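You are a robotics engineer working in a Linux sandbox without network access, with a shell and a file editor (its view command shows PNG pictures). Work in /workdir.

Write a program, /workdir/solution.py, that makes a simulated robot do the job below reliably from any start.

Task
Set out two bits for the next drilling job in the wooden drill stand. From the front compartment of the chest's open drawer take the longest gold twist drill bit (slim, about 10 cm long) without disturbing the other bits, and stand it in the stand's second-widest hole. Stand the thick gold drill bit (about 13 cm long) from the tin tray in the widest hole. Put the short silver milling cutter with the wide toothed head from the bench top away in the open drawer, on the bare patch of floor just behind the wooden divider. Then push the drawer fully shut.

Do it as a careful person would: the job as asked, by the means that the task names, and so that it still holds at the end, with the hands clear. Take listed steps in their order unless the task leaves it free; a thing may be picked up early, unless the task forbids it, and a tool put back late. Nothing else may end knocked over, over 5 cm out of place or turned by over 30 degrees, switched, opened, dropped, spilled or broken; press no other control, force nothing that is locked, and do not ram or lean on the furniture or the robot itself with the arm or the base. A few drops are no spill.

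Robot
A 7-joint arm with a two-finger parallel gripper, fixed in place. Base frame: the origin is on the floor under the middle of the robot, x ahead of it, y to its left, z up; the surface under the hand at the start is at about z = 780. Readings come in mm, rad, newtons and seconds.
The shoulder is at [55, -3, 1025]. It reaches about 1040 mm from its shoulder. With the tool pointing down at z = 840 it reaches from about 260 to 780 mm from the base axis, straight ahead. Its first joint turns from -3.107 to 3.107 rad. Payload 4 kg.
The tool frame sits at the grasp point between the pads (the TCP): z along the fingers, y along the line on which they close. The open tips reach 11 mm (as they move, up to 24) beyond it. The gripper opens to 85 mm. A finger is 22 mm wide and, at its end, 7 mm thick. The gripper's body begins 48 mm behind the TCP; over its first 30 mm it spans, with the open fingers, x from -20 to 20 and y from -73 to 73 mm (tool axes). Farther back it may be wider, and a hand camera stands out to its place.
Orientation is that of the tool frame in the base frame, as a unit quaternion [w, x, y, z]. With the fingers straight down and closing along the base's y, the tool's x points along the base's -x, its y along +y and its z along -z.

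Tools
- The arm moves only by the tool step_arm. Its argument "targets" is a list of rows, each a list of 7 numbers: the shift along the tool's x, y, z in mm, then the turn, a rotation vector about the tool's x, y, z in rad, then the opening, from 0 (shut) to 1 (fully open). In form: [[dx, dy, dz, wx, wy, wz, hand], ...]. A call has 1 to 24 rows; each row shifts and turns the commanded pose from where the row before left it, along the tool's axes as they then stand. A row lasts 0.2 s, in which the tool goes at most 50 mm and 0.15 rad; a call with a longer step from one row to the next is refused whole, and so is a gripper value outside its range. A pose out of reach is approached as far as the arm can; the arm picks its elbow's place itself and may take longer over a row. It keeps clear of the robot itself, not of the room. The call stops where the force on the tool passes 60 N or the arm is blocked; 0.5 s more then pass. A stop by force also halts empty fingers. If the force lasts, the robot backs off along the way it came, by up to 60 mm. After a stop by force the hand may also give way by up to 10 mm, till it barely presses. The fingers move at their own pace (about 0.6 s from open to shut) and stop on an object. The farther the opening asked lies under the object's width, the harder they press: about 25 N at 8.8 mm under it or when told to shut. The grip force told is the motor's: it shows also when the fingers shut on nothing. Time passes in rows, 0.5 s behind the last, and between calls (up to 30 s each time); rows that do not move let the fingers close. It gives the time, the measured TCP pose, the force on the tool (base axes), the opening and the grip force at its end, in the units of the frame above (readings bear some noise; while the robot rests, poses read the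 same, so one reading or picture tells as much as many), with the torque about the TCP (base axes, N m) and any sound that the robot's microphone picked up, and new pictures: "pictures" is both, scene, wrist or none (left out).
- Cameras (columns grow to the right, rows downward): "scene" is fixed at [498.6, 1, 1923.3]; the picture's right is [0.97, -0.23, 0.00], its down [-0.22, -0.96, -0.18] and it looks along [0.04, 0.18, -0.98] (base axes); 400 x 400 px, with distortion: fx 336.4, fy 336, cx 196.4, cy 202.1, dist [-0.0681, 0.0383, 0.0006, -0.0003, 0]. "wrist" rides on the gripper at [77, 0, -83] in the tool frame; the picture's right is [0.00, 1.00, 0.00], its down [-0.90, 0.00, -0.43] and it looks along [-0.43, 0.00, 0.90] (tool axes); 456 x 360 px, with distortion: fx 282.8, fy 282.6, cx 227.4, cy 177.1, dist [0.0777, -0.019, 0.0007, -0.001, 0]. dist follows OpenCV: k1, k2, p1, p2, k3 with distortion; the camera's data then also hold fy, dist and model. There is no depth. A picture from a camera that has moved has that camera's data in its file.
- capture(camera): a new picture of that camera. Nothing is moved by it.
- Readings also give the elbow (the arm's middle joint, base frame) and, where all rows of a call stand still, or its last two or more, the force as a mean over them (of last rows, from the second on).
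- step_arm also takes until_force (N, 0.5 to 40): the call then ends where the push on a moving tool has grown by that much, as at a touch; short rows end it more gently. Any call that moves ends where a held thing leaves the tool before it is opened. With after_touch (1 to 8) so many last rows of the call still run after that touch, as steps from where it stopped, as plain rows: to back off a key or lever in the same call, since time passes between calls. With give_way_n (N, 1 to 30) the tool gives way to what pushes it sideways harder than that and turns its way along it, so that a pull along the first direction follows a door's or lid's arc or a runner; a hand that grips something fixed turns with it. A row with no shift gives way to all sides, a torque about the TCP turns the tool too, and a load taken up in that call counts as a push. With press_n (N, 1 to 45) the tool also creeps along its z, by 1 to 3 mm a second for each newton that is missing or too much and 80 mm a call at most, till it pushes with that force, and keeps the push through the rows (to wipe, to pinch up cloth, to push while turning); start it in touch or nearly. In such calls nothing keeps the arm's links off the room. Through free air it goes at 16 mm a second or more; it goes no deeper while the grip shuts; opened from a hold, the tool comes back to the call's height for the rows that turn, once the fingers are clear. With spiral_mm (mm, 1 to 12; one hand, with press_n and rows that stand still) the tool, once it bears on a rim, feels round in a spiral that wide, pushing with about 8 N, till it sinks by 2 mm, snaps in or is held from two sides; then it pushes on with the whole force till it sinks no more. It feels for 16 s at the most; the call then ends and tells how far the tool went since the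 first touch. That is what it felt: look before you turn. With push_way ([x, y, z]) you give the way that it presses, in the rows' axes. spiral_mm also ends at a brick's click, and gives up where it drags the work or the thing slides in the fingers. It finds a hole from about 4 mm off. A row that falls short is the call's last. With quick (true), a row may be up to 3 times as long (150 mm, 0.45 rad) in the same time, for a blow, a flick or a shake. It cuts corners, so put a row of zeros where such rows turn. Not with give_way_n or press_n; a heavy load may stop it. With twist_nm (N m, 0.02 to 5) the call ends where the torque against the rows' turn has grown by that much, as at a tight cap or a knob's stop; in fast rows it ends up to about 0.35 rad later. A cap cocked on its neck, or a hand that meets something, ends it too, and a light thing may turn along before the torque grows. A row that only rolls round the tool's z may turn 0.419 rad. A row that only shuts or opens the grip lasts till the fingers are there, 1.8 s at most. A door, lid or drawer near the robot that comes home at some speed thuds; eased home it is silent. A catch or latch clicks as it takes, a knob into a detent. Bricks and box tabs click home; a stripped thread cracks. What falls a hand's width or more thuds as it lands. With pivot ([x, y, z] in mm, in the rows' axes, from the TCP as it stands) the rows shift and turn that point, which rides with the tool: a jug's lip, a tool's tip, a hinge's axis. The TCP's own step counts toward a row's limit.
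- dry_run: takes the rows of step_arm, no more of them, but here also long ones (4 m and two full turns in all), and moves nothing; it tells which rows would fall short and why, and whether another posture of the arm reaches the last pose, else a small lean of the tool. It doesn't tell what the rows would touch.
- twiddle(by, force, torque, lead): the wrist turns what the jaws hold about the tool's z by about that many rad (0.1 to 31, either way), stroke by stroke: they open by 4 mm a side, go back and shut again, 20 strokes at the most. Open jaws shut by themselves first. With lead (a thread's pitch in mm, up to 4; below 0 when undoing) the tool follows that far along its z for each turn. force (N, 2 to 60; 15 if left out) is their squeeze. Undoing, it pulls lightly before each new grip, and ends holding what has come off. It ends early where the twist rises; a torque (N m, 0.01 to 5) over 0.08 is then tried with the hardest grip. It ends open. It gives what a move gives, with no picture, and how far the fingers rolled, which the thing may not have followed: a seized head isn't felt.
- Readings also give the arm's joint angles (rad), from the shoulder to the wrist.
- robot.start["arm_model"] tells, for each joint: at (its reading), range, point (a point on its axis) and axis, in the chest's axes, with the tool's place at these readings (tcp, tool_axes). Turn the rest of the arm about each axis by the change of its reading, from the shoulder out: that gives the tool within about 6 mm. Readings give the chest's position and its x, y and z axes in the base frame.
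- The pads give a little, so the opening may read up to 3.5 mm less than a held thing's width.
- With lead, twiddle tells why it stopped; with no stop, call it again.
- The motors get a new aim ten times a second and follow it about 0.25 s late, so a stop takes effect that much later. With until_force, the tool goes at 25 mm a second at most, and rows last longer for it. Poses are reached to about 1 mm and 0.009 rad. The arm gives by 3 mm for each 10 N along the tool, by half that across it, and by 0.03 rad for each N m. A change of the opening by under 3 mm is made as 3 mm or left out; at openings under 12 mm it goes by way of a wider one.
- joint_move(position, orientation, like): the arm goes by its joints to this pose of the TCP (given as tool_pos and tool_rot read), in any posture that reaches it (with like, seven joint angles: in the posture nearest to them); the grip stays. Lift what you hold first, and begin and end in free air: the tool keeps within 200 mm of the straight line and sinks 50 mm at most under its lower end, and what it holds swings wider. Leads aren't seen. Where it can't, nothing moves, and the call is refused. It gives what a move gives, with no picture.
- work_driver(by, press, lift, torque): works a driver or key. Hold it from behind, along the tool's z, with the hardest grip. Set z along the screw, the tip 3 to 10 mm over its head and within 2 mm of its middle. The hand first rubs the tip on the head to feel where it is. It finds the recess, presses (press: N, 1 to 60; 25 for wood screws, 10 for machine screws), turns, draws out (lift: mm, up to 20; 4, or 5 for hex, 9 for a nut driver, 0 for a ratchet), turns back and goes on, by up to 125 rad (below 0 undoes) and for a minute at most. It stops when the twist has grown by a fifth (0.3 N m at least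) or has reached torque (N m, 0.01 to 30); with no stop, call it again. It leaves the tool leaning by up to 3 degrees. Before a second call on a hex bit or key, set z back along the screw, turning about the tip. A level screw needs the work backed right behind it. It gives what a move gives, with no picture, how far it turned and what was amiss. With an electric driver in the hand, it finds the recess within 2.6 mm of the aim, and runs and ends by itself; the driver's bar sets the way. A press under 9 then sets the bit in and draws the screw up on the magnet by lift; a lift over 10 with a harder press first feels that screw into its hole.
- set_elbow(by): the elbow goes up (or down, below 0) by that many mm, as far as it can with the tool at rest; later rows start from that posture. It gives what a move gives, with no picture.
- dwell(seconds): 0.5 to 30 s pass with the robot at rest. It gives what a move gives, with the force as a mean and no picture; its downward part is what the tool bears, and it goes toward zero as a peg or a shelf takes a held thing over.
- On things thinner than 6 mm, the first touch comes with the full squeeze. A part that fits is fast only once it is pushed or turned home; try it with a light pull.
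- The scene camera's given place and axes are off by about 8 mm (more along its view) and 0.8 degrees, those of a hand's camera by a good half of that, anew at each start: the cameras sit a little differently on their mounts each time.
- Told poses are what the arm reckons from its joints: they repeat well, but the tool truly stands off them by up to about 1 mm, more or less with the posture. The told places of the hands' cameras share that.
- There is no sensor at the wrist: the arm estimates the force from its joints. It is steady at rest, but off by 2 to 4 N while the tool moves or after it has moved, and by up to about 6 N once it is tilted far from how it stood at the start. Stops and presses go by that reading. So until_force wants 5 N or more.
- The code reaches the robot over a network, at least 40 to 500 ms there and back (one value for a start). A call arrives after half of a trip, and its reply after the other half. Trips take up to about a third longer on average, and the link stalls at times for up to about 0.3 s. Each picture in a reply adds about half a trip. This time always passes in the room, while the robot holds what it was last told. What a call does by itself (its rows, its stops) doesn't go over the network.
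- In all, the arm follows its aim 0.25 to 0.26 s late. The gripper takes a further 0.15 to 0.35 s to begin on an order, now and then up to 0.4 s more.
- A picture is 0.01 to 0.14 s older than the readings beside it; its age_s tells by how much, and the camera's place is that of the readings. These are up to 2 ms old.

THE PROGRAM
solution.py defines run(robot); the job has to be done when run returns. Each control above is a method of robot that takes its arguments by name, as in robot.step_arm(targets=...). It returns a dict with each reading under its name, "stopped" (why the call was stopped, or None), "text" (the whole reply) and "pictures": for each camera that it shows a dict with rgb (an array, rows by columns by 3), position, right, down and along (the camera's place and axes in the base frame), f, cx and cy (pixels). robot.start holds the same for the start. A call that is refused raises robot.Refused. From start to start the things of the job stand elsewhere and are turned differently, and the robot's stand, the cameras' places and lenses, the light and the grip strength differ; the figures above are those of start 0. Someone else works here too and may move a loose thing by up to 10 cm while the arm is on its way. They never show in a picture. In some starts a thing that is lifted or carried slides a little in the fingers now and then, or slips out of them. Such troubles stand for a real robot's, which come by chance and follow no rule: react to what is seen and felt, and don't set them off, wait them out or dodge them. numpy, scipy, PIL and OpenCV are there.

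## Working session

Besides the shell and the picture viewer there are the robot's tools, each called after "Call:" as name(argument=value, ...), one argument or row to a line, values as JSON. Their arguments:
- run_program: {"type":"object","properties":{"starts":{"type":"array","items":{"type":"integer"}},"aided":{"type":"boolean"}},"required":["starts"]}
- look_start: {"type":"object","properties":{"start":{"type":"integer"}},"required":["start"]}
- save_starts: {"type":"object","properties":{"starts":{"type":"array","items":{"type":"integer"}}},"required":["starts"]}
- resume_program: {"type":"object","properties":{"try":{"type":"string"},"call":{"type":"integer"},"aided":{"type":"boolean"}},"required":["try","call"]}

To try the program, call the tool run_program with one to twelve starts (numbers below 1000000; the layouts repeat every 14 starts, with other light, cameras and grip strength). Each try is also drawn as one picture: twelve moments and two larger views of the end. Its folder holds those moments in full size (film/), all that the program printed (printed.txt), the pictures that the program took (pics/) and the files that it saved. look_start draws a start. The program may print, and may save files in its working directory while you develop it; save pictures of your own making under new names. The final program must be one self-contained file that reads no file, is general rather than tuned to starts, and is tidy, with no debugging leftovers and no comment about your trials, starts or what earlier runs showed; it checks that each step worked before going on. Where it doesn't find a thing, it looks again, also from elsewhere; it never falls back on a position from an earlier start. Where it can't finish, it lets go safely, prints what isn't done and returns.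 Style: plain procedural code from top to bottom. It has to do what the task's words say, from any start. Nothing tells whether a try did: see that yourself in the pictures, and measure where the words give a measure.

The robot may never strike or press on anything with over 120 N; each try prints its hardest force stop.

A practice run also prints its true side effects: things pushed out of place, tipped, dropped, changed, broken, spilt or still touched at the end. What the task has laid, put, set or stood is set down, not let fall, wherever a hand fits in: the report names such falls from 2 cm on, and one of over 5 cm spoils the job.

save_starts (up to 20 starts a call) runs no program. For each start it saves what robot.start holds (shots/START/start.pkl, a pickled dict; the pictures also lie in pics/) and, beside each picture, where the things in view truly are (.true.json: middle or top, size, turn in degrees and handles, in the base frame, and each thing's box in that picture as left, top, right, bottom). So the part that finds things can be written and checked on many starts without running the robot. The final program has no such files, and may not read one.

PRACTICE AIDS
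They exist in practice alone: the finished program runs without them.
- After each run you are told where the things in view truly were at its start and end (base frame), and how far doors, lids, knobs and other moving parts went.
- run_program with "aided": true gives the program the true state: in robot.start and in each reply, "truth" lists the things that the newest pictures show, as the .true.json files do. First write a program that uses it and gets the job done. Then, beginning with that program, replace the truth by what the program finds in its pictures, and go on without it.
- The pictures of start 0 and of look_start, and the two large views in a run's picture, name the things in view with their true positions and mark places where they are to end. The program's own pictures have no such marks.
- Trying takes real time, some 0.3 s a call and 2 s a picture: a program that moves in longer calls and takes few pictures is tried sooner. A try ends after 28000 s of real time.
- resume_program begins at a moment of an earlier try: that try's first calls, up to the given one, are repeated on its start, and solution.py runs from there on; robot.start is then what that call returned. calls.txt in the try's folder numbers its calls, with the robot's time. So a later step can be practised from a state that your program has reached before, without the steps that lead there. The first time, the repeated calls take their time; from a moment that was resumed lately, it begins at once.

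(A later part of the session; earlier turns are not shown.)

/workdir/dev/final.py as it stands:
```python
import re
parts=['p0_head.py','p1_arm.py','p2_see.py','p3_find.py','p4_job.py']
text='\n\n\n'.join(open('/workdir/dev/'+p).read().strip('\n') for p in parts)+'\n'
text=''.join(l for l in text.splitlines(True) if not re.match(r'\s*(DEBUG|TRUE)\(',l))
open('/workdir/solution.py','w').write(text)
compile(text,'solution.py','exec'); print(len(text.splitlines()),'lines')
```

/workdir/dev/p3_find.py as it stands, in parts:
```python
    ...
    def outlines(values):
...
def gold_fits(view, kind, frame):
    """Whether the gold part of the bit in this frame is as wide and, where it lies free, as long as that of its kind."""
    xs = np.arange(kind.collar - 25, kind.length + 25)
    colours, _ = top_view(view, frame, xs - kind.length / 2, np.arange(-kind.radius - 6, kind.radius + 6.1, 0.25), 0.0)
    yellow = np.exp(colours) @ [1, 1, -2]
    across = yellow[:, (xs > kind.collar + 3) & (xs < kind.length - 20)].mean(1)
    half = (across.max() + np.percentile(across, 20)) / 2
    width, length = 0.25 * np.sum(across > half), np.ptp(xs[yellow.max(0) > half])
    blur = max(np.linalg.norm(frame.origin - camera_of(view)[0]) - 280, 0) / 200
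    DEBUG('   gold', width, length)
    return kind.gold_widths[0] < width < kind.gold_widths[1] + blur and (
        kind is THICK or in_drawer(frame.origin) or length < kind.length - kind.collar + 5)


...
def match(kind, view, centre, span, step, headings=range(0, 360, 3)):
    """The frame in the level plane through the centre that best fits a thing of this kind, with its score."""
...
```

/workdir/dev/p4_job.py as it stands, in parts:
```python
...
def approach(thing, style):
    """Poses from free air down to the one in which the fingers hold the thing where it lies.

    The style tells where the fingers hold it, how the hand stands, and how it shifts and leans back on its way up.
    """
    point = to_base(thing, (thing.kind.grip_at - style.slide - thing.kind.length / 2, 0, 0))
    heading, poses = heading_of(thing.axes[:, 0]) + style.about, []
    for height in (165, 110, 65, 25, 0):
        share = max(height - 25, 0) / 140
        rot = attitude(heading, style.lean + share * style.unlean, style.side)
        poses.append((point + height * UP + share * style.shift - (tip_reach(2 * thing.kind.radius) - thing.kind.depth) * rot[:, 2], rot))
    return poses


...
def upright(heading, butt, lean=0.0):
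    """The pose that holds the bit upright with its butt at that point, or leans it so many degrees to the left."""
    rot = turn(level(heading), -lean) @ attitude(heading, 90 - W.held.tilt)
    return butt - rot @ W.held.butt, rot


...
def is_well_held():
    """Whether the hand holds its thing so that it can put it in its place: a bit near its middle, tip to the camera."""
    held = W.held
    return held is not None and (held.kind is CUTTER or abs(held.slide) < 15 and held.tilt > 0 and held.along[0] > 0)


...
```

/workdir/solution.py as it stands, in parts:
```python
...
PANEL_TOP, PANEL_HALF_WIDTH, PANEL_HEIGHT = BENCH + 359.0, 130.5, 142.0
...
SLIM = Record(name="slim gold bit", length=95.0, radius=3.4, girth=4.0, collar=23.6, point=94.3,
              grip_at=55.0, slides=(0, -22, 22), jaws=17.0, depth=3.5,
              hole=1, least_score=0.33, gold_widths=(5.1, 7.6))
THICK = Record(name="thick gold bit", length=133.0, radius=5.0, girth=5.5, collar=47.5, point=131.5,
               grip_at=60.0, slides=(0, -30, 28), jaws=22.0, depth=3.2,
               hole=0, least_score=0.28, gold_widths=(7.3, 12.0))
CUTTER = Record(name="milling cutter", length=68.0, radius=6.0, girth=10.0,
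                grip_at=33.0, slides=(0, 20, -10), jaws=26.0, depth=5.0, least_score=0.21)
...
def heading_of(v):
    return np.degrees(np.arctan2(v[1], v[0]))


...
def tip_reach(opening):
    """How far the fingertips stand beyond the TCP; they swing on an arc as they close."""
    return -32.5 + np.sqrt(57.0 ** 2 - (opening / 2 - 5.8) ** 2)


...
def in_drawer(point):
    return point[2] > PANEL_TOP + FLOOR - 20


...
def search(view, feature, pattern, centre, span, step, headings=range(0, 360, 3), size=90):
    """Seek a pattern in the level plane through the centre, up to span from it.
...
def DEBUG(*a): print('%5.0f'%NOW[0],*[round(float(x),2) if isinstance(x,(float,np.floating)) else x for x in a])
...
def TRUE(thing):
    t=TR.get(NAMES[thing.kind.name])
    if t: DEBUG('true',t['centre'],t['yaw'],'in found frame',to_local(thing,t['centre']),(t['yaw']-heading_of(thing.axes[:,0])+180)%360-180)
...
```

Call:
run_program(
  starts=[7,3,12,5,4,8],
  aided=true,
)

```text
start 7: the program ran to its end; ended at 304 s after 135 calls; force stops 0; side effects: none; picture: runs/041_start7/film.png
truly, at the start (base frame, mm): 8 mm hole of the drill stand top [368.0, 350.0, 790.0], turned -90.0 degrees; used 10 mm twist drill bit middle [584.0, -162.0, 789.0], turned -84.0 degrees; 10 mm hole of the drill stand top [368.0, 320.0, 790.0], turned -90.0 degrees; T-slot mill middle [309.0, 73.0, 788.0], turned 85.0 degrees; drill drawer back compartment top [672.0, 122.0, 1005.0], turned -90.0 degrees; drill drawer middle [639.0, 150.0, 1051.0], slid to 232.0 (shut 0.0, open 285.0); stub drill bit middle [560.0, 112.0, 1013.0], turned 7.0 degrees; spotting drill middle [567.0, 87.0, 1009.0], turned -1.0 degrees; thread tap middle [592.0, 65.0, 1007.0],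 turned 9.0 degrees; centre drill middle [586.0, 96.0, 1008.0], turned 2.0 degrees; countersink middle [598.0, 37.0, 1008.0], turned -1.0 degrees; centre drill middle [599.0, 50.0, 1007.0], turned 5.0 degrees; corner rounding mill middle [568.0, 159.0, 1012.0], turned 11.0 degrees; countersink middle [600.0, 75.0, 1007.0], turned 7.0 degrees; wooden cap middle [618.0, 62.0, 1017.0], turned 34.0 degrees; end mill middle [580.0, 175.0, 1010.0], turned 10.0 degrees
truly, at the end (base frame, mm): 6.8 mm twist drill bit middle [632.0, 253.0, 783.0], turned -28.0 degrees; 8 mm hole of the drill stand top [368.0, 350.0, 790.0], turned -90.0 degrees; used 10 mm twist drill bit middle [584.0, -162.0, 789.0], turned -84.0 degrees; 10 mm hole of the drill stand top [368.0, 320.0, 790.0], turned -90.0 degrees; T-slot mill middle [309.0, 73.0, 788.0], turned 85.0 degrees; drill drawer back compartment top [672.0, 122.0, 1005.0], turned -90.0 degrees; drill drawer middle [639.0, 150.0, 1051.0], slid to 232.0 (shut 0.0, open 285.0); end mill middle [580.0, 175.0, 1010.0], turned 10.0 degrees; corner rounding mill middle [568.0, 159.0, 1012.0], turned 11.0 degrees; 4 mm twist drill bit middle [557.0, 136.0, 1010.0], turned 22.0 degrees; 3 mm twist drill bit middle [586.0, 148.0, 1006.0], turned 13.0 degrees
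truly, parts that move: drill drawer slides from 0 (shut) to 285 (open) mm: 232 at the start, 232 to 232 on the way, 232 at the end; caliper slider slides from 0 (shut) to 140 (open) mm: 0 at the start, 0 to 0 on the way, 0 at the end; parts scale tare button slides from 0 (shut) to 2 (open) mm: -0 at the start, -0 to -0 on the way, -0 at the end; left eye shield turns from 0 (shut) to 95 (open) degrees: -0 at the start, -0 to -0 on the way, -0 at the end; left tool rest slides from 0 (shut) to 14 (open) mm: 0 at the start, 0 to 0 on the way, 0 at the end; left tool rest knob turns from 0 (shut) to 90 (open) degrees: 0 at the start, 0 to 0 on the way, 0 at the end
 hand has no room at the slim gold bit.
A grip failed because the hand has no room at the slim gold bit.
A try failed because the slim gold bit is not to be gripped.
A try failed because the slim gold bit is not where it seemed to be.
Stopped because the slim gold bit is not to be found where it can be taken. Not done: stand the slim bit, stand the thick bit, put the cutter away, shut the drawer.

start 3: the program ran to its end; ended at 235 s after 117 calls; force stops 0; side effects: none; picture: runs/041_start3/film.png
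truly, at the start (base frame, mm): 6.8 mm twist drill bit middle [556.0, 311.0, 1015.0], turned -42.0 degrees; 8 mm hole of the drill stand top [380.0, 470.0, 790.0], turned -90.0 degrees; used 10 mm twist drill bit middle [584.0, -62.0, 789.0], turned -84.0 degrees; 10 mm hole of the drill stand top [380.0, 440.0, 790.0], turned -90.0 degrees; T-slot mill middle [395.0, 179.0, 788.0], turned 60.0 degrees; drill drawer back compartment top [672.0, 222.0, 1005.0], turned -90.0 degrees; drill drawer middle [639.0, 250.0, 1051.0], slid to 232.0 (shut 0.0, open 285.0); 9 mm twist drill bit middle [573.0, 339.0, 1015.0], turned -22.0 degrees; 3.5 mm twist drill bit middle [566.0, 315.0, 1007.0], turned 10.0 degrees; 5.5 mm twist drill bit middle [568.0, 334.0, 1008.0], turned 9.0 degrees; 3.5 mm twist drill bit middle [566.0, 361.0, 1007.0], turned 1.0 degrees; 5 mm twist drill bit middle [567.0, 357.0, 1007.0], turned 1.0 degrees; 3.5 mm twist drill bit middle [566.0, 300.0, 1007.0], turned 11.0 degrees; 5.5 mm twist drill bit middle [570.0, 328.0, 1008.0], turned 9.0 degrees; 5.5 mm twist drill bit middle [569.0, 350.0, 1008.0], turned 4.0 degrees; 4.5 mm twist drill bit middle [568.0, 366.0, 1007.0], turned 1.0 degrees
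truly, at the end (base frame, mm): 6.8 mm twist drill bit middle [541.0, 338.0, 1012.0], turned -13.0 degrees; 8 mm hole of the drill stand top [380.0, 470.0, 790.0], turned -90.0 degrees; used 10 mm twist drill bit middle [584.0, -62.0, 789.0], turned -84.0 degrees; 10 mm hole of the drill stand top [380.0, 440.0, 790.0], turned -90.0 degrees; T-slot mill middle [395.0, 179.0, 788.0], turned 60.0 degrees; drill drawer back compartment top [672.0, 222.0, 1005.0], turned -90.0 degrees; drill drawer middle [639.0, 250.0, 1051.0], slid to 232.0 (shut 0.0, open 285.0); 4.5 mm twist drill bit middle [568.0, 366.0, 1007.0], turned 1.0 degrees; 5 mm twist drill bit middle [567.0, 357.0, 1007.0], turned 2.0 degrees; 5.5 mm twist drill bit middle [569.0, 351.0, 1008.0], turned 3.0 degrees; 9 mm twist drill bit middle [575.0, 348.0, 1015.0], turned -19.0 degrees; 5.5 mm twist drill bit middle [568.0, 335.0, 1008.0], turned 9.0 degrees; 5.5 mm twist drill bit middle [570.0, 330.0, 1008.0], turned 9.0 degrees; 3.5 mm twist drill bit middle [570.0, 319.0, 1007.0], turned 9.0 degrees; 3.5 mm twist drill bit middle [566.0, 315.0, 1007.0], turned 10.0 degrees; 4 mm twist drill bit middle [585.0, 326.0, 1007.0], turned 9.0 degrees
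truly, parts that move: drill drawer slides from 0 (shut) to 285 (open) mm: 232 at the start, 232 to 232 on the way, 232 at the end; caliper slider slides from 0 (shut) to 140 (open) mm: 0 at the start, 0 to 0 on the way, 0 at the end; parts scale tare button slides from 0 (shut) to 2 (open) mm: -0 at the start, -0 to -0 on the way, -0 at the end
 the hand has no room at the slim gold bit.
A grip failed because the hand has no room at the slim gold bit.
A grip failed because the hand has no room at the slim gold bit.
A try failed because the slim gold bit is not to be gripped.
Stopped because the slim gold bit is not to be found where it can be taken. Not done: stand the slim bit, stand the thick bit, put the cutter away, shut the drawer.

start 12: the program ran to its end; ended at 641 s after 289 calls; force stops 0; side effects: dull drill was dropped, not set down; gold drill was dropped, not set down; picture: runs/041_start12/film.png
truly, at the start (base frame, mm): 6.8 mm twist drill bit middle [606.0, 211.0, 1015.0], turned -42.0 degrees; 8 mm hole of the drill stand top [451.0, 445.0, 790.0], turned 80.0 degrees; used 10 mm twist drill bit middle [634.0, -162.0, 789.0], turned -84.0 degrees; 10 mm hole of the drill stand top [456.0, 475.0, 790.0], turned 80.0 degrees; T-slot mill middle [478.0, 109.0, 788.0], turned 158.0 degrees; drill drawer back compartment top [722.0, 122.0, 1005.0], turned -90.0 degrees; drill drawer middle [689.0, 150.0, 1051.0], slid to 232.0 (shut 0.0, open 285.0); steel dowel pin middle [593.0, 34.0, 1008.0], turned -3.0 degrees; centre finder middle [597.0, 41.0, 1007.0], turned -7.0 degrees; thread tap middle [606.0, 46.0, 1010.0], turned -4.0 degrees; spotting drill middle [598.0, 76.0, 1009.0], turned 4.0 degrees; end mill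 middle [612.0, 65.0, 1007.0], turned 8.0 degrees; thread tap middle [646.0, 33.0, 1007.0], turned -1.0 degrees; countersink middle [648.0, 37.0, 1008.0], turned -1.0 degrees; thread tap middle [644.0, 42.0, 1007.0], turned -2.0 degrees; spotting drill middle [617.0, 87.0, 1009.0], turned -1.0 degrees
truly, at the end (base frame, mm): 6.8 mm twist drill bit middle [449.0, 442.0, 837.0], turned -94.0 degrees; 8 mm hole of the drill stand top [450.0, 443.0, 790.0], turned 81.0 degrees; used 10 mm twist drill bit middle [333.0, -169.0, 785.0], turned 0.0 degrees; 10 mm hole of the drill stand top [454.0, 473.0, 790.0], turned 81.0 degrees; T-slot mill middle [478.0, 109.0, 788.0], turned 158.0 degrees; drill drawer back compartment top [722.0, 122.0, 1005.0], turned -90.0 degrees; drill drawer middle [689.0, 150.0, 1051.0], slid to 232.0 (shut 0.0, open 285.0); 4.5 mm twist drill bit middle [618.0, 266.0, 1007.0], turned 1.0 degrees; 3.5 mm twist drill bit middle [616.0, 261.0, 1007.0], turned 1.0 degrees; 5 mm twist drill bit middle [617.0, 257.0, 1007.0], turned 1.0 degrees; 5.5 mm twist drill bit middle [619.0, 250.0, 1008.0], turned 4.0 degrees; 3.5 mm twist drill bit middle [616.0, 245.0, 1007.0], turned 4.0 degrees; 9 mm twist drill bit middle [623.0, 240.0, 1015.0], turned -19.0 degrees; 4 mm twist drill bit middle [622.0, 240.0, 1007.0], turned 7.0 degrees; 5.5 mm twist drill bit middle [618.0, 234.0, 1008.0], turned 9.0 degrees; 5.5 mm twist drill bit middle [620.0, 229.0, 1008.0], turned 9.0 degrees
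truly, parts that move: drill drawer slides from 0 (shut) to 285 (open) mm: 232 at the start, 232 to 232 on the way, 232 at the end; parts scale tare button slides from 0 (shut) to 2 (open) mm: -0 at the start, -0 to -0 on the way, -0 at the end; caliper slider slides from 0 (shut) to 140 (open) mm: 0 at the start, 0 to 0 on the way, 0 at the end; left eye shield turns from 0 (shut) to 95 (open) degrees: -0 at the start, -0 to -0 on the way, -0 at the end; left tool rest slides from 0 (shut) to 14 (open) mm: 0 at the start, 0 to 0 on the way, 0 at the end; left tool rest knob turns from 0 (shut) to 90 (open) degrees: 0 at the start, 0 to 0 on the way, 0 at the end
0]]
A try failed because the thick gold bit slipped out.
A try failed because the bit has shifted in the fingers.
A try failed because the thick gold bit is not where it seemed to be.
A try failed because the thick gold bit is not where it seemed to be.
Stopped because the thick gold bit is not to be found where it can be taken. Not done: stand the thick bit, put the cutter away, shut the drawer.

start 5: the program ran to its end; ended at 387 s after 178 calls; force stops 0; side effects: none; picture: runs/041_start5/film.png
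truly, at the start (base frame, mm): 6.8 mm twist drill bit middle [556.0, 311.0, 1015.0], turned -42.0 degrees; used 10 mm twist drill bit middle [584.0, -62.0, 789.0], turned -84.0 degrees; 10 mm hole of the drill stand top [338.0, 521.0, 790.0], turned 167.0 degrees; T-slot mill middle [355.0, 193.0, 788.0], turned -115.0 degrees; drill drawer middle [639.0, 250.0, 1051.0], slid to 232.0 (shut 0.0, open 285.0); corner rounding mill middle [568.0, 259.0, 1012.0], turned 11.0 degrees; wooden tube middle [618.0, 228.0, 1016.0], turned 34.0 degrees; 3 mm twist drill bit middle [555.0, 283.0, 1006.0], turned 11.0 degrees; end mill middle [580.0, 275.0, 1010.0], turned 10.0 degrees; used 6.5 mm twist drill bit middle [522.0, -50.0, 787.0], turned -88.0 degrees; left eye shield middle [754.0, -123.0, 995.0], turned to -0.0 degrees (shut 0.0, open 95.0); 4 mm twist drill bit middle [536.0, -40.0, 786.0], turned -87.0 degrees; used 8 mm twist drill bit middle [553.0, -56.0, 788.0], turned -86.0 degrees; 3.5 mm twist drill bit middle [566.0, 300.0, 1007.0], turned 11.0 degrees
truly, at the end (base frame, mm): 6.8 mm twist drill bit middle [549.0, 340.0, 1012.0], turned -7.0 degrees; used 10 mm twist drill bit middle [584.0, -62.0, 789.0], turned -84.0 degrees; 10 mm hole of the drill stand top [338.0, 521.0, 790.0], turned 167.0 degrees; T-slot mill middle [355.0, 193.0, 788.0], turned -115.0 degrees; drill drawer middle [639.0, 250.0, 1051.0], slid to 232.0 (shut 0.0, open 285.0); 4.5 mm twist drill bit middle [568.0, 367.0, 1007.0], turned 2.0 degrees; 5.5 mm twist drill bit middle [569.0, 353.0, 1008.0], turned 3.0 degrees; 9 mm twist drill bit middle [575.0, 347.0, 1015.0], turned -13.0 degrees; 5.5 mm twist drill bit middle [568.0, 335.0, 1008.0], turned 8.0 degrees; 5.5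 mm twist drill bit middle [570.0, 329.0, 1008.0], turned 9.0 degrees; 3.5 mm twist drill bit middle [570.0, 319.0, 1007.0], turned 9.0 degrees; 3.5 mm twist drill bit middle [566.0, 315.0, 1007.0], turned 10.0 degrees; 4 mm twist drill bit middle [585.0, 326.0, 1007.0], turned 9.0 degrees; 3 mm twist drill bit middle [576.0, 308.0, 1006.0], turned 15.0 degrees; 3 mm twist drill bit middle [555.0, 283.0, 1006.0], turned 11.0 degrees; 3.5 mm twist drill bit middle [568.0, 291.0, 1007.0], turned 8.0 degrees
truly, parts that move: drill drawer slides from 0 (shut) to 285 (open) mm: 232 at the start, 232 to 232 on the way, 232 at the end; left eye shield turns from 0 (shut) to 95 (open) degrees: -0 at the start, -0 to -0 on the way, -0 at the end; left tool rest slides from 0 (shut) to 14 (open) mm: 0 at the start, 0 to 0 on the way, 0 at the end; left tool rest knob turns from 0 (shut) to 90 (open) degrees: 0 at the start, 0 to 0 on the way, 0 at the end
e the hand has no room at the slim gold bit.
A grip failed because the fingers missed the slim gold bit.
A try failed because the slim gold bit is not to be gripped.
A try failed because the slim gold bit is not where it seemed to be.
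Stopped because the slim gold bit is not to be found where it can be taken. Not done: stand the slim bit, stand the thick bit, put the cutter away, shut the drawer.

start 4: the program ran to its end; ended at 295 s after 155 calls; force stops 0; side effects: none; picture: runs/041_start4/film.png
truly, at the start (base frame, mm): 8 mm hole of the drill stand top [351.0, 463.0, 790.0], turned 173.0 degrees; used 10 mm twist drill bit middle [584.0, -112.0, 789.0], turned -84.0 degrees; 10 mm hole of the drill stand top [321.0, 467.0, 790.0], turned 173.0 degrees; T-slot mill middle [417.0, 162.0, 788.0], turned -113.0 degrees; drill drawer back compartment top [672.0, 172.0, 1005.0], turned -90.0 degrees; drill drawer middle [639.0, 200.0, 1051.0], slid to 232.0 (shut 0.0, open 285.0); stub drill bit middle [560.0, 162.0, 1013.0], turned 7.0 degrees; spotting drill middle [567.0, 137.0, 1009.0], turned -1.0 degrees; corner rounding mill middle [568.0, 209.0, 1012.0], turned 11.0 degrees; centre drill middle [586.0, 146.0, 1008.0], turned 2.0 degrees; thread tap middle [592.0, 115.0, 1007.0], turned 9.0 degrees; end mill middle [580.0, 225.0, 1010.0], turned 10.0 degrees; countersink middle [600.0, 125.0, 1007.0], turned 7.0 degrees; wooden cap middle [618.0, 112.0, 1017.0], turned 34.0 degrees; wooden tube middle [618.0, 178.0, 1016.0], turned 34.0 degrees; rusty lathe tool bit middle [697.0, 104.0, 1009.0], turned -3.0 degrees
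truly, at the end (base frame, mm): 8 mm hole of the drill stand top [351.0, 463.0, 790.0], turned 173.0 degrees; used 10 mm twist drill bit middle [584.0, -112.0, 789.0], turned -84.0 degrees; 10 mm hole of the drill stand top [321.0, 467.0, 790.0], turned 173.0 degrees; T-slot mill middle [417.0, 162.0, 788.0], turned -113.0 degrees; drill drawer back compartment top [672.0, 172.0, 1005.0], turned -90.0 degrees; drill drawer middle [639.0, 200.0, 1051.0], slid to 232.1 (shut 0.0, open 285.0); end mill middle [580.0, 225.0, 1010.0], turned 10.0 degrees; corner rounding mill middle [568.0, 209.0, 1012.0], turned 10.0 degrees; drill stand middle [381.0, 460.0, 800.0], turned 173.0 degrees; stub drill bit middle [559.0, 162.0, 1013.0], turned 7.0 degrees; wooden tube middle [618.0, 178.0, 1016.0], turned 23.0 degrees; roughing end mill middle [692.0, 250.0, 1010.0], turned 1.0 degrees
truly, parts that move: drill drawer slides from 0 (shut) to 285 (open) mm: 232 at the start, 232 to 232.1 on the way, 232.1 at the end; 3-8 mm drill case lid turns from 0 (shut) to 150 (open) degrees: -0 at the start, -0 to -0 on the way, -0 at the end; caliper slider slides from 0 (shut) to 140 (open) mm: 0 at the start, 0 to 0 on the way, 0 at the end; left eye shield turns from 0 (shut) to 95 (open) degrees: -0 at the start, -0 to -0 on the way, -0 at the end; left tool rest slides from 0 (shut) to 14 (open) mm: 0 at the start, 0 to 0 on the way, 0 at the end; parts scale tare button slides from 0 (shut) to 2 (open) mm: -0 at the start, -0 to -0 on the way, -0 at the end
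ed out.
A grip failed because the fingers missed the slim gold bit.
A try failed because the slim gold bit has been moved.
A grip failed because the fingers missed the slim gold bit.
A try failed because the slim gold bit slipped out.
Stopped because the slim gold bit is not to be found where it can be taken. Not done: stand the slim bit, stand the thick bit, put the cutter away, shut the drawer.

start 8: the program ran to its end; ended at 508 s after 208 calls; force stops 0; side effects: t slot mill was dropped, not set down; dull drill was dropped, not set down; gold drill was dropped, not set down; picture: runs/041_start8/film.png
truly, at the start (base frame, mm): 6.8 mm twist drill bit middle [606.0, 211.0, 1015.0], turned -42.0 degrees; 8 mm hole of the drill stand top [418.0, 384.0, 790.0], turned -150.0 degrees; used 10 mm twist drill bit middle [634.0, -162.0, 789.0], turned -84.0 degrees; 10 mm hole of the drill stand top [392.0, 369.0, 790.0], turned -150.0 degrees; T-slot mill middle [422.0, 94.0, 788.0], turned 25.0 degrees; drill drawer middle [689.0, 150.0, 1051.0], slid to 232.0 (shut 0.0, open 285.0); 3 mm twist drill bit middle [594.0, 145.0, 1009.0], turned 11.0 degrees; 9 mm twist drill bit middle [623.0, 239.0, 1015.0], turned -22.0 degrees; 3.5 mm twist drill bit middle [616.0, 215.0, 1007.0], turned 10.0 degrees; 3.5 mm twist drill bit middle [616.0, 199.0, 1007.0], turned 11.0 degrees; 5.5 mm twist drill bit middle [618.0, 234.0, 1008.0], turned 9.0 degrees; 5 mm twist drill bit middle [617.0, 257.0, 1007.0], turned 1.0 degrees; 5.5 mm twist drill bit middle [620.0, 228.0, 1008.0], turned 9.0 degrees; 5.5 mm twist drill bit middle [619.0, 250.0, 1008.0], turned 4.0 degrees; 3.5 mm twist drill bit middle [620.0, 219.0, 1007.0], turned 9.0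 degrees; 4.5 mm twist drill bit middle [618.0, 266.0, 1007.0], turned 1.0 degrees
truly, at the end (base frame, mm): 6.8 mm twist drill bit middle [422.0, 388.0, 837.0], turned -54.0 degrees; 8 mm hole of the drill stand top [421.0, 390.0, 790.0], turned -152.0 degrees; used 10 mm twist drill bit middle [395.0, 375.0, 856.0], turned -146.0 degrees; 10 mm hole of the drill stand top [395.0, 375.0, 790.0], turned -152.0 degrees; drill drawer middle [921.0, 150.0, 1051.0], slid to 0.0 (shut 0.0, open 285.0); hand tool drawer middle [921.0, 150.0, 1198.0], slid to 0.0 (shut 0.0, open 285.0); ear defenders middle [950.0, 150.0, 1346.0], turned -75.0 degrees; odds and ends drawer middle [919.0, 150.0, 874.0], slid to 0.0 (shut 0.0, open 285.0); centre punch middle [650.0, 20.0, 785.0], turned -22.0 degrees; left eye shield middle [804.0, -223.0, 995.0], turned to -0.0 degrees (shut 0.0, open 95.0); digital caliper middle [670.0, 445.0, 784.0], turned -90.0 degrees
truly, parts that move: drill drawer slides from 0 (shut) to 285 (open) mm: 232 at the start, -0 to 232 on the way, 0 at the end; parts scale tare button slides from 0 (shut) to 2 (open) mm: -0 at the start, -0 to -0 on the way, -0 at the end; caliper slider slides from 0 (shut) to 140 (open) mm: 0 at the start, 0 to 0 on the way, 0 at the end; left eye shield turns from 0 (shut) to 95 (open) degrees: -0 at the start, -0 to -0 on the way, -0 at the end; left tool rest slides from 0 (shut) to 14 (open) mm: 0 at the start, 0 to 0 on the way, 0 at the end; left tool rest knob turns from 0 (shut) to 90 (open) degrees: 0 at the start, 0 to 0 on the way, 0 at the end; 3-8 mm drill case lid turns from 0 (shut) to 150 (open) degrees: -0 at the start, -0 to -0 on the way, -0 at the end; hand tool drawer slides from 0 (shut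) to 285 (open) mm: 0 at the start, 0 to 0 on the way, 0 at the end
DROP slim gold bit [379.8, 483.8, 977.9] [[395.0, 492.0, 783.0]]
A try failed because the slim gold bit slipped out.
DROP thick gold bit [403.7, 489.9, 1052.0] [[501.0, 574.0, 785.0]]
A try failed because the thick gold bit slipped out.
DROP milling cutter [441.3, 83.0, 1260.8] [[478.0, 79.0, 789.0]]
A try failed because the milling cutter slipped out.
Done.
```

```bash
cd /workdir; for s in 12 3 5 4; do echo "== $s"; if [ $s = 12 ]; then sed -n '/DROP thick/,$p' runs/041_start$s/debug.txt | tail -n +18 | head -52 | grep -v " fit \| hole "; else sed -n '/DROP/,$p' runs/041_start$s/debug.txt | grep -v "recognise\|   gold\|shank\| fit \| hole \| stand\|STOP" | head -24; fi | sed "s/np.float64//g; s/array//g; s/'//g; s/  */ /g" | cut -c1-125; done
```

```text
== 12
 435 last look 0.6 [-8.4 -0. 0.01] -0.0
 435 true [631.0, 289.0, 785.0] 138.0 in found frame [0.04 0.64 0.48] 0.24
 439 touched [-0.3 0.43 5.24]
 442 grip [-0.2 0.43 5.24] 9.9
 455 hold [253.5 119.5] [39.59 19.76 -0.11] [ 0.23 -0.03 -0.16 1.76] 32.08
 455 stand 0.54 [444.52 415.06 820. ] 80.7 0.98
 455 standing -30 15.0 1 [ 1.29 0.9 0. 1.01 0.85 1.53 -1.98]
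 465 butt 11.5 1.9
 469 hold [253.5 120.5 278.55] [31.97 3.37 -4.2 ] [ 1.97 2.04 0.59 -6.01 -1.43] 32.08
 469 hold [253.5 119.43 278.55] [31.86 3.45 -4.32] [ 1.84 2.16 0.63 -6.17 -1.49] 32.08
A try failed because the bit has shifted in the fingers.
 488 aside 352.0 -164.85 80.0
 488 lay {slide: (19.75599658415405), about: 0, lean: (-39.58673037343567), side: 0, shift: ([0., 0., 0.]), unlean: 0, cost: 
 499 laid [ 0.13 -0.92 5.31]
 514 stand 0.59 [444.33 414.62 820. ] 80.8 0.96
 514 stands 20 0.0
 525 recognise thick gold bit 0.56 [ 375.88 -167.78 787. ]
 525 gold 8.5 80.0
 525 shank [(0.56, 0.08), (0.55, 2.18)]
 528 plan {slide: 0, about: 0, lean: -10, side: 0, shift: ([0., 0., 0.]), unlean: 12, cost: (0.36)} 20 [-0.58 0.09 0. 2.02 -0
 532 recognise thick gold bit 0.59 [ 332.38 -167.78 787. ]
 532 gold 7.0 81.0
 532 recognise thick gold bit 0.18 [ 241.38 -173.14 787. ]
A try failed because the thick gold bit is not where it seemed to be.
 538 recognise thick gold bit 0.57 [ 376.71 -167.84 787. ]
 538 gold 8.5 81.0
 538 shank [(0.57, 0.08), (0.57, 2.3)]
 541 plan {slide: 0, about: 0, lean: -10, side: 0, shift: ([0., 0., 0.]), unlean: 12, cost: (0.36)} 20 [-0.58 0.09 0. 2.02 -0
 545 recognise thick gold bit 0.59 [ 332.96 -168.84 787. ]
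 545 gold 7.25 81.0
 545 recognise thick gold bit 0.19 [237.97 -88.65 787. ]
A try failed because the thick gold bit is not where it seemed to be.
 551 recognise thick gold bit 0.59 [ 335.34 -167.6 787. ]
 551 gold 8.25 80.0
 551 shank [(0.59, 2.34), (0.59, 0.05)]
 555 recognise thick gold bit 0.21 [ 359.4 -167.38 787. ]
 560 recognise thick gold bit 0.52 [ 337.9 -166.46 787. ]
 560 gold 8.5 81.0
 560 shank [(0.52, 1.98), (0.49, 0.07)]
 566 recognise thick gold bit 0.33 [ 383.49 -167.42 787. ]
 566 gold 8.75 104.0
 566 shank [(0.33, 0.05), (0.33, 2.71)]
 572 recognise thick gold bit 0.17 [ 248.62 -143.59 787. ]
 578 recognise thick gold bit 0.32 [ 600.02 261.37 1015. ]
 578 gold 6.25 106.0
 578 recognise thick gold bit 0.25 [ 649.24 179.23 1015. ]
 585 recognise thick gold bit 0.17 [243.27 -25.3 787. ]
 592 recognise thick gold bit 0.37 [ 596.73 264.46 1015. ]
 592 gold 4.75 105.0
 592 recognise thick gold bit 0.25 [ 650.01 180.42 1015. ]
== 3
DROP slim gold bit [560.1, 289.7, 1123.1] [[543.0, 337.0, 1013.0]]
A try failed because the slim gold bit slipped out.
A grip failed because the hand has no room at the slim gold bit.
A grip failed because the hand has no room at the slim gold bit.
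A grip failed because the hand has no room at the slim gold bit.
A try failed because the slim gold bit is not to be gripped.
 95 plan {slide: 0, about: 0, lean: -10, side: 15, shift: ([0., 0., 0.]), unlean: 20, cost: (23.1)} 1 [ 0.56 0.51 0. 0.74 -0.
A grip failed because the hand has no room at the slim gold bit.
 103 plan {slide: -22, about: 0, lean: -7, side: 20, shift: ([0., 0., 0.]), unlean: 20, cost: (41.5)} 0 [ 0.52 0.45 0. 0.87 -
 117 last look 0.23 [-11.9 1.44 0.84] -4.01
 117 true [543.0, 337.0, 1013.0] -15.0 in found frame [-6.82 -0.77 -0.23] -1.18
 122 grip [ 0.11 -0.89 2.65] 0.0
A grip failed because the fingers missed the slim gold bit.
 128 plan {slide: 22, about: 0, lean: -16, side: 20, shift: ([0., 0., 0.]), unlean: 20, cost: (42.4)} 6 [ 0.5 0.46 0. 0.82 -0
A grip failed because the hand has no room at the slim gold bit.
A try failed because the slim gold bit is not to be gripped.
A grip failed because the hand has no room at the slim gold bit.
A grip failed because the hand has no room at the slim gold bit.
A grip failed because the hand has no room at the slim gold bit.
A try failed because the slim gold bit is not to be gripped.
== 5
DROP slim gold bit [559.1, 289.5, 1122.9] [[550.0, 335.0, 1013.0]]
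A try failed because the slim gold bit slipped out.
 88 plan {slide: 0, about: 0, lean: -16, side: 15, shift: ([0., 0., 0.]), unlean: 20, cost: (24.900000000000002)} 2 [ 0.51 0.
 104 last look 0.64 [-1.2 0.04 0.07] -2.0
 104 true [550.0, 335.0, 1013.0] -15.0 in found frame [-2.57 1.34 -1.18] -0.73
 107 touched [-0.17 0.8 7.48]
 110 grip [ 0.03 -0.1 7.88] 0.0
A grip failed because the fingers missed the slim gold bit.
 115 plan {slide: -22, about: 0, lean: -7, side: 20, shift: ([0., 0., 0.]), unlean: 10, cost: (41.199999999999996)} 2 [ 0.44 
 131 last look 0.16 [-2.26 1.96 0.17] -4.01
A try failed because the slim gold bit has been moved.
 142 plan {slide: 0, about: 0, lean: -7, side: 20, shift: ([0., 0., 0.]), unlean: 20, cost: (41.5)} 5 [ 0.51 0.44 0. 0.88 -0.
 146 plan {slide: 0, about: 0, lean: -10, side: 20, shift: ([0., 0., 0.]), unlean: 10, cost: (40.3)} 5 [ 0.43 0.61 0. 0.57 -0
 163 last look 0.28 [-1.16 1.24 0.07] -2.0
 163 true [550.0, 337.0, 1013.0] -9.0 in found frame [-0.68 1.44 -0.5 ] -1.18
 166 touched [0.38 0.14 6.66]
 169 grip [ 0.28 -0.06 7.06] 0.0
A grip failed because the fingers missed the slim gold bit.
A grip failed because the hand has no room at the slim gold bit.
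 178 plan {slide: 22, about: 0, lean: -10, side: 20, shift: ([0., 0., 0.]), unlean: 10, cost: (40.3)} 2 [ 0.44 0.58 0. 0.61 -
 182 plan {slide: 22, about: 0, lean: -16, side: 20, shift: ([0., 0., 0.]), unlean: 20, cost: (42.4)} 1 [ 0.48 0.49 0. 0.78 -
 198 last look 0.68 [ 4.2 -0.45 -0.37] 2.01
 198 true [550.0, 339.0, 1012.0] -7.0 in found frame [-0.67 1.2 -1.22] 0.07
 201 touched [-0.1 0.33 9.24]
== 4
DROP slim gold bit [560.6, 242.5, 1100.6] [[552.0, 291.0, 1014.0]]
A try failed because the slim gold bit slipped out.
 80 plan {slide: 0, about: 0, lean: -16, side: 15, shift: ([0., 0., 0.]), unlean: 20, cost: (24.900000000000002)} 1 [ 0.46 0.
 95 last look 0.62 [-4.8 0.17 0.07] -2.0
 95 true [552.0, 291.0, 1014.0] -22.0 in found frame [ 0.63 -0.44 -0.3 ] 0.52
 98 touched [ 0.53 -1.41 4.3 ]
 100 grip [-0.27 -0.71 8.9 ] 0.0
A grip failed because the fingers missed the slim gold bit.
 106 plan {slide: -22, about: 0, lean: -7, side: 15, shift: ([ -0.08, -30. , 0. ]), unlean: 10, cost: (24.00081964738175)} 4 
 110 plan {slide: -22, about: 0, lean: -10, side: 20, shift: ([0., 0., 0.]), unlean: 20, cost: (40.6)} 0 [ 0.39 0.42 0. 0.9 -
 126 last look 0.15 [-1.79 0.6 0.2 ] 0.0
A try failed because the slim gold bit has been moved.
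 135 plan {slide: 0, about: 0, lean: -10, side: 15, shift: ([0., 0., 0.]), unlean: 20, cost: (23.1)} 2 [ 0.46 0.45 0. 0.82 -0
 140 plan {slide: 0, about: 0, lean: -16, side: 15, shift: ([0., 0., 0.]), unlean: 20, cost: (24.900000000000002)} 0 [ 0.42 0
 156 last look 0.57 [-1.19 0.04 0.12] -2.01
 156 true [550.0, 285.0, 1013.0] -14.0 in found frame [ 0.24 -0.53 -0.94] -0.73
 158 touched [-0.33 -0.22 7.94]
 160 grip [-0.23 -0.12 8.44] 0.0
A grip failed because the fingers missed the slim gold bit.
 165 plan {slide: -22, about: 0, lean: -7, side: 20, shift: ([-25. , 0.07, 0. ]), unlean: 20, cost: (41.75068303948479)} 0 [ 
 180 last look 0.48 [-2.37 0.68 0.13] -2.0
 180 true [550.0, 290.0, 1013.0] -10.0 in found frame [ 0.44 -0.18 -0.18] -0.15
 183 touched [0.31 0.17 2.84]
 185 grip [0.21 0.17 5.94] 6.9
```

```bash
cd /workdir; python3 - <<'E'
import glob,re,collections,numpy as np
R=collections.defaultdict(list)
for f in sorted(glob.glob('runs/0[34]*/debug.txt')):
    if f[5:8]<'032': continue
    L=open(f).read().split('\n'); T=[]
    for l in L:
        m=re.match(r'\s*\d+ true \[(.*?)\]',l)
        if m: T.append(np.array(eval(m.group(1))))
    for i,l in enumerate(L[:-1]):
        m=re.match(r'\s*\d+ recognise (\w+) gold bit (\S+) \[(.*)\]',l); g=re.match(r'\s*\d+\s+gold (\S+) (\S+)',L[i+1])
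        if m and g:
            p=np.array(list(map(float,m.group(3).split()))); s=float(m.group(2))
            R[m.group(1),'drawer' if p[2]>900 else 'bench'].append((float(g.group(1)),float(g.group(2)),s,f[5:17],p[:2].round().tolist()))
for k,v in R.items():
    print(k,len(v)); c=collections.defaultdict(list)
    for w,l,s,_,_ in v: c[w].append((int(l),s))
    print('  ',' | '.join('%.2f: n%d L%d-%d s%.2f-%.2f'%(w,len(x),min(a for a,_ in x),max(a for a,_ in x),min(b for _,b in x),max(b for _,b in x)) for w,x in sorted(c.items()) if w<9.3))
E
```

```text
('slim', 'drawer') 165
   4.00: n6 L55-76 s0.41-0.64 | 4.25: n10 L73-75 s0.46-0.66 | 4.50: n11 L73-75 s0.48-0.65 | 5.50: n1 L70-70 s0.71-0.71 | 5.75: n7 L68-96 s0.54-0.77 | 6.00: n26 L69-110 s0.36-0.78 | 6.25: n42 L69-110 s0.38-0.74 | 6.50: n33 L68-97 s0.52-0.75 | 6.75: n16 L70-97 s0.55-0.70 | 7.00: n2 L86-88 s0.63-0.65 | 8.00: n1 L52-52 s0.34-0.34 | 8.25: n3 L52-52 s0.33-0.36 | 8.50: n5 L51-66 s0.33-0.38 | 8.75: n1 L66-66 s0.38-0.38 | 9.00: n1 L52-52 s0.34-0.34
('thick', 'bench') 159
   7.00: n1 L81-81 s0.59-0.59 | 7.25: n2 L81-81 s0.59-0.63 | 7.50: n3 L81-82 s0.59-0.72 | 7.75: n7 L80-93 s0.51-0.81 | 8.00: n14 L80-97 s0.36-0.79 | 8.25: n34 L80-110 s0.57-0.85 | 8.50: n27 L80-86 s0.52-0.84 | 8.75: n15 L75-104 s0.30-0.87 | 9.00: n17 L71-84 s0.32-0.67 | 9.25: n26 L74-103 s0.31-0.67
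('slim', 'bench') 78
   5.50: n4 L71-72 s0.58-0.67 | 5.75: n9 L68-72 s0.55-0.66 | 6.00: n9 L68-71 s0.55-0.67 | 6.25: n5 L69-71 s0.45-0.70 | 6.50: n6 L69-73 s0.65-0.72 | 7.00: n3 L70-83 s0.63-0.78 | 7.25: n9 L69-83 s0.40-0.66 | 7.50: n5 L82-83 s0.65-0.70 | 7.75: n3 L71-83 s0.36-0.67 | 8.25: n5 L80-99 s0.47-0.86 | 8.50: n7 L75-99 s0.39-0.51 | 8.75: n10 L78-121 s0.35-0.84 | 9.00: n2 L77-78 s0.42-0.48
('thick', 'drawer') 12
   4.25: n1 L106-106 s0.38-0.38 | 4.50: n2 L105-106 s0.38-0.39 | 4.75: n1 L105-105 s0.37-0.37 | 5.25: n2 L82-106 s0.33-0.37 | 5.50: n1 L82-82 s0.31-0.31 | 5.75: n1 L106-106 s0.30-0.30 | 6.00: n2 L106-107 s0.30-0.30 | 6.25: n2 L106-107 s0.32-0.35
```

```bash
cd /workdir; python3 - <<'E'
def sub(f,a,b):
    s=open(f).read(); assert s.count(a)==1,(f,a,s.count(a)); open(f,'w').write(s.replace(a,b))
sub('dev/p3_find.py','''    return kind.gold_widths[0] < width < kind.gold_widths[1] + blur and (
        kind is THICK or in_drawer(frame.origin) or length < kind.length - kind.collar + 5)
''','''    least, most = kind.gold_widths
    if not in_drawer(frame.origin):
        excess = length - (kind.point - kind.collar)
        if kind is SLIM and excess > 5.5:
            return False
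        if abs(excess) < 6:  # with the right length, some of the width may be lost in shade
            least -= 1
    return least < width < most + blur
''')
sub('dev/p4_job.py',"held.tilt > 0 and held.along[0] > 0","0 < held.tilt < 27 and held.along[0] > 0")
E
grep -h " hold " runs/03[0-9]*/debug.txt | sed 's/.*\] \[\(.*\)\] \[.*/\1/' | awk '{print int($1)}' | sort -n | uniq -c | tr -s ' \n' ' '; echo; python3 dev/final.py; awk 'length>132{print FNR": "$0}' solution.py
```

```text
 1 0 1 1 4 3 2 4 6 5 14 6 3 7 13 8 28 9 26 10 51 11 27 12 15 13 8 14 14 15 11 16 26 17 5 18 4 19 2 20 3 21 4 22 2 24 1 26 
1593 lines
797:         return [(view, points[seen], outward[seen], 1) for (view, points, outward, _), seen in zip(outlines(values), shown) if seen.any()]
1042:         found = max((search(view, brightness, drawer_pattern, np.array([520, view.origin[1], PANEL_TOP]), 200, 1.5, range(-16, 17), 145)
1133:         poses.append((point + height * UP + share * style.shift - (tip_reach(2 * thing.kind.radius) - thing.kind.depth) * rot[:, 2], rot))
1340:         poses = [upright(heading, butt) for butt in before] + [upright(heading, hole, lean)] + [upright(heading, butt) for butt in after]
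1585:         for kind, views, near in ((SLIM, drawer_views, (80, 0, 0)), (THICK, bench_views, (100, -300, 0)), (CUTTER, [], (-100, -50, 0))):
```

```bash
cd /workdir; python3 - <<'E'
def sub(f,a,b):
    s=open(f).read(); assert s.count(a)==1,(f,a,s.count(a)); open(f,'w').write(s.replace(a,b))
sub('dev/p3_find.py',"return [(view, points[seen], outward[seen], 1) for (view, points, outward, _), seen in zip(outlines(values), shown) if seen.any()]",
"return [(view, points[seen], outward[seen], 1)\n                for (view, points, outward, _), seen in zip(outlines(values), shown) if seen.any()]")
f='dev/p4_job.py'
sub(f,"""        found = max((search(view, brightness, drawer_pattern, np.array([520, view.origin[1], PANEL_TOP]), 200, 1.5, range(-16, 17), 145)
                     for view in views), key=lambda frame: frame.score)
""","""        found = max((search(view, brightness, drawer_pattern, np.array([520, view.origin[1], PANEL_TOP]), 200, 1.5,
                            range(-16, 17), 145) for view in views), key=lambda frame: frame.score)
""")
sub(f,"""    heading, poses = heading_of(thing.axes[:, 0]) + style.about, []
""","""    heading, reach = heading_of(thing.axes[:, 0]) + style.about, tip_reach(2 * thing.kind.radius) - thing.kind.depth
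    poses = []
""")
sub(f,"share * style.shift - (tip_reach(2 * thing.kind.radius) - thing.kind.depth) * rot[:, 2], rot))","share * style.shift - reach * rot[:, 2], rot))")
sub(f,"""        poses = [upright(heading, butt) for butt in before] + [upright(heading, hole, lean)] + [upright(heading, butt) for butt in after]
""","""        poses = [upright(heading, butt) for butt in before + after]
        poses.insert(len(before), upright(heading, hole, lean))
""")
sub(f,"""        for kind, views, near in ((SLIM, drawer_views, (80, 0, 0)), (THICK, bench_views, (100, -300, 0)), (CUTTER, [], (-100, -50, 0))):
""","""        # For each thing, the pictures at hand that may show it, and where from the drawer to begin any further search.
        things = ((SLIM, drawer_views, (80, 0, 0)), (THICK, bench_views, (100, -300, 0)), (CUTTER, [], (-100, -50, 0)))
        for kind, views, near in things:
""")
E
python3 dev/final.py; cp solution.py dev/final_v2.py; grep -c "DEBUG\|TRUE(\|truth" solution.py; python3 - <<'E'
import ast,builtins,collections
src=open('/workdir/solution.py').read(); t=ast.parse(src); top={}
for n in t.body:
    if isinstance(n,(ast.FunctionDef,ast.ClassDef)): top[n.name]=n
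    elif isinstance(n,ast.Assign):
        for x in ast.walk(n.targets[0]):
            if isinstance(x,ast.Name): top[x.id]=n
    elif isinstance(n,(ast.Import,ast.ImportFrom)):
        for a in n.names: top[a.asname or a.name]=n
loads=collections.Counter(x.id for x in ast.walk(t) if isinstance(x,ast.Name) and isinstance(x.ctx,ast.Load))
print('unused top',[k for k in top if not loads[k]])
for f in t.body:
    if isinstance(f,ast.FunctionDef):
        st={x.id for x in ast.walk(f) if isinstance(x,ast.Name) and isinstance(x.ctx,ast.Store)}|{a.arg for x in ast.walk(f) if isinstance(x,ast.arguments) for a in x.args+([x.vararg] if x.vararg else [])+([x.kwarg] if x.kwarg else [])}|{x.name for x in ast.walk(f) if isinstance(x,(ast.FunctionDef,ast.ExceptHandler)) and x is not f and x.name}
        ld={x.id for x in ast.walk(f) if isinstance(x,ast.Name) and isinstance(x.ctx,ast.Load)}
        for nm,v in (('unused',st-ld-{'_'}),('undefined',ld-st-set(top)-set(dir(builtins))),('shadows',st&set(top))):
            if v: print(f.name,nm,v)
E
```

```text
1598 lines
0
unused top ['run']
```

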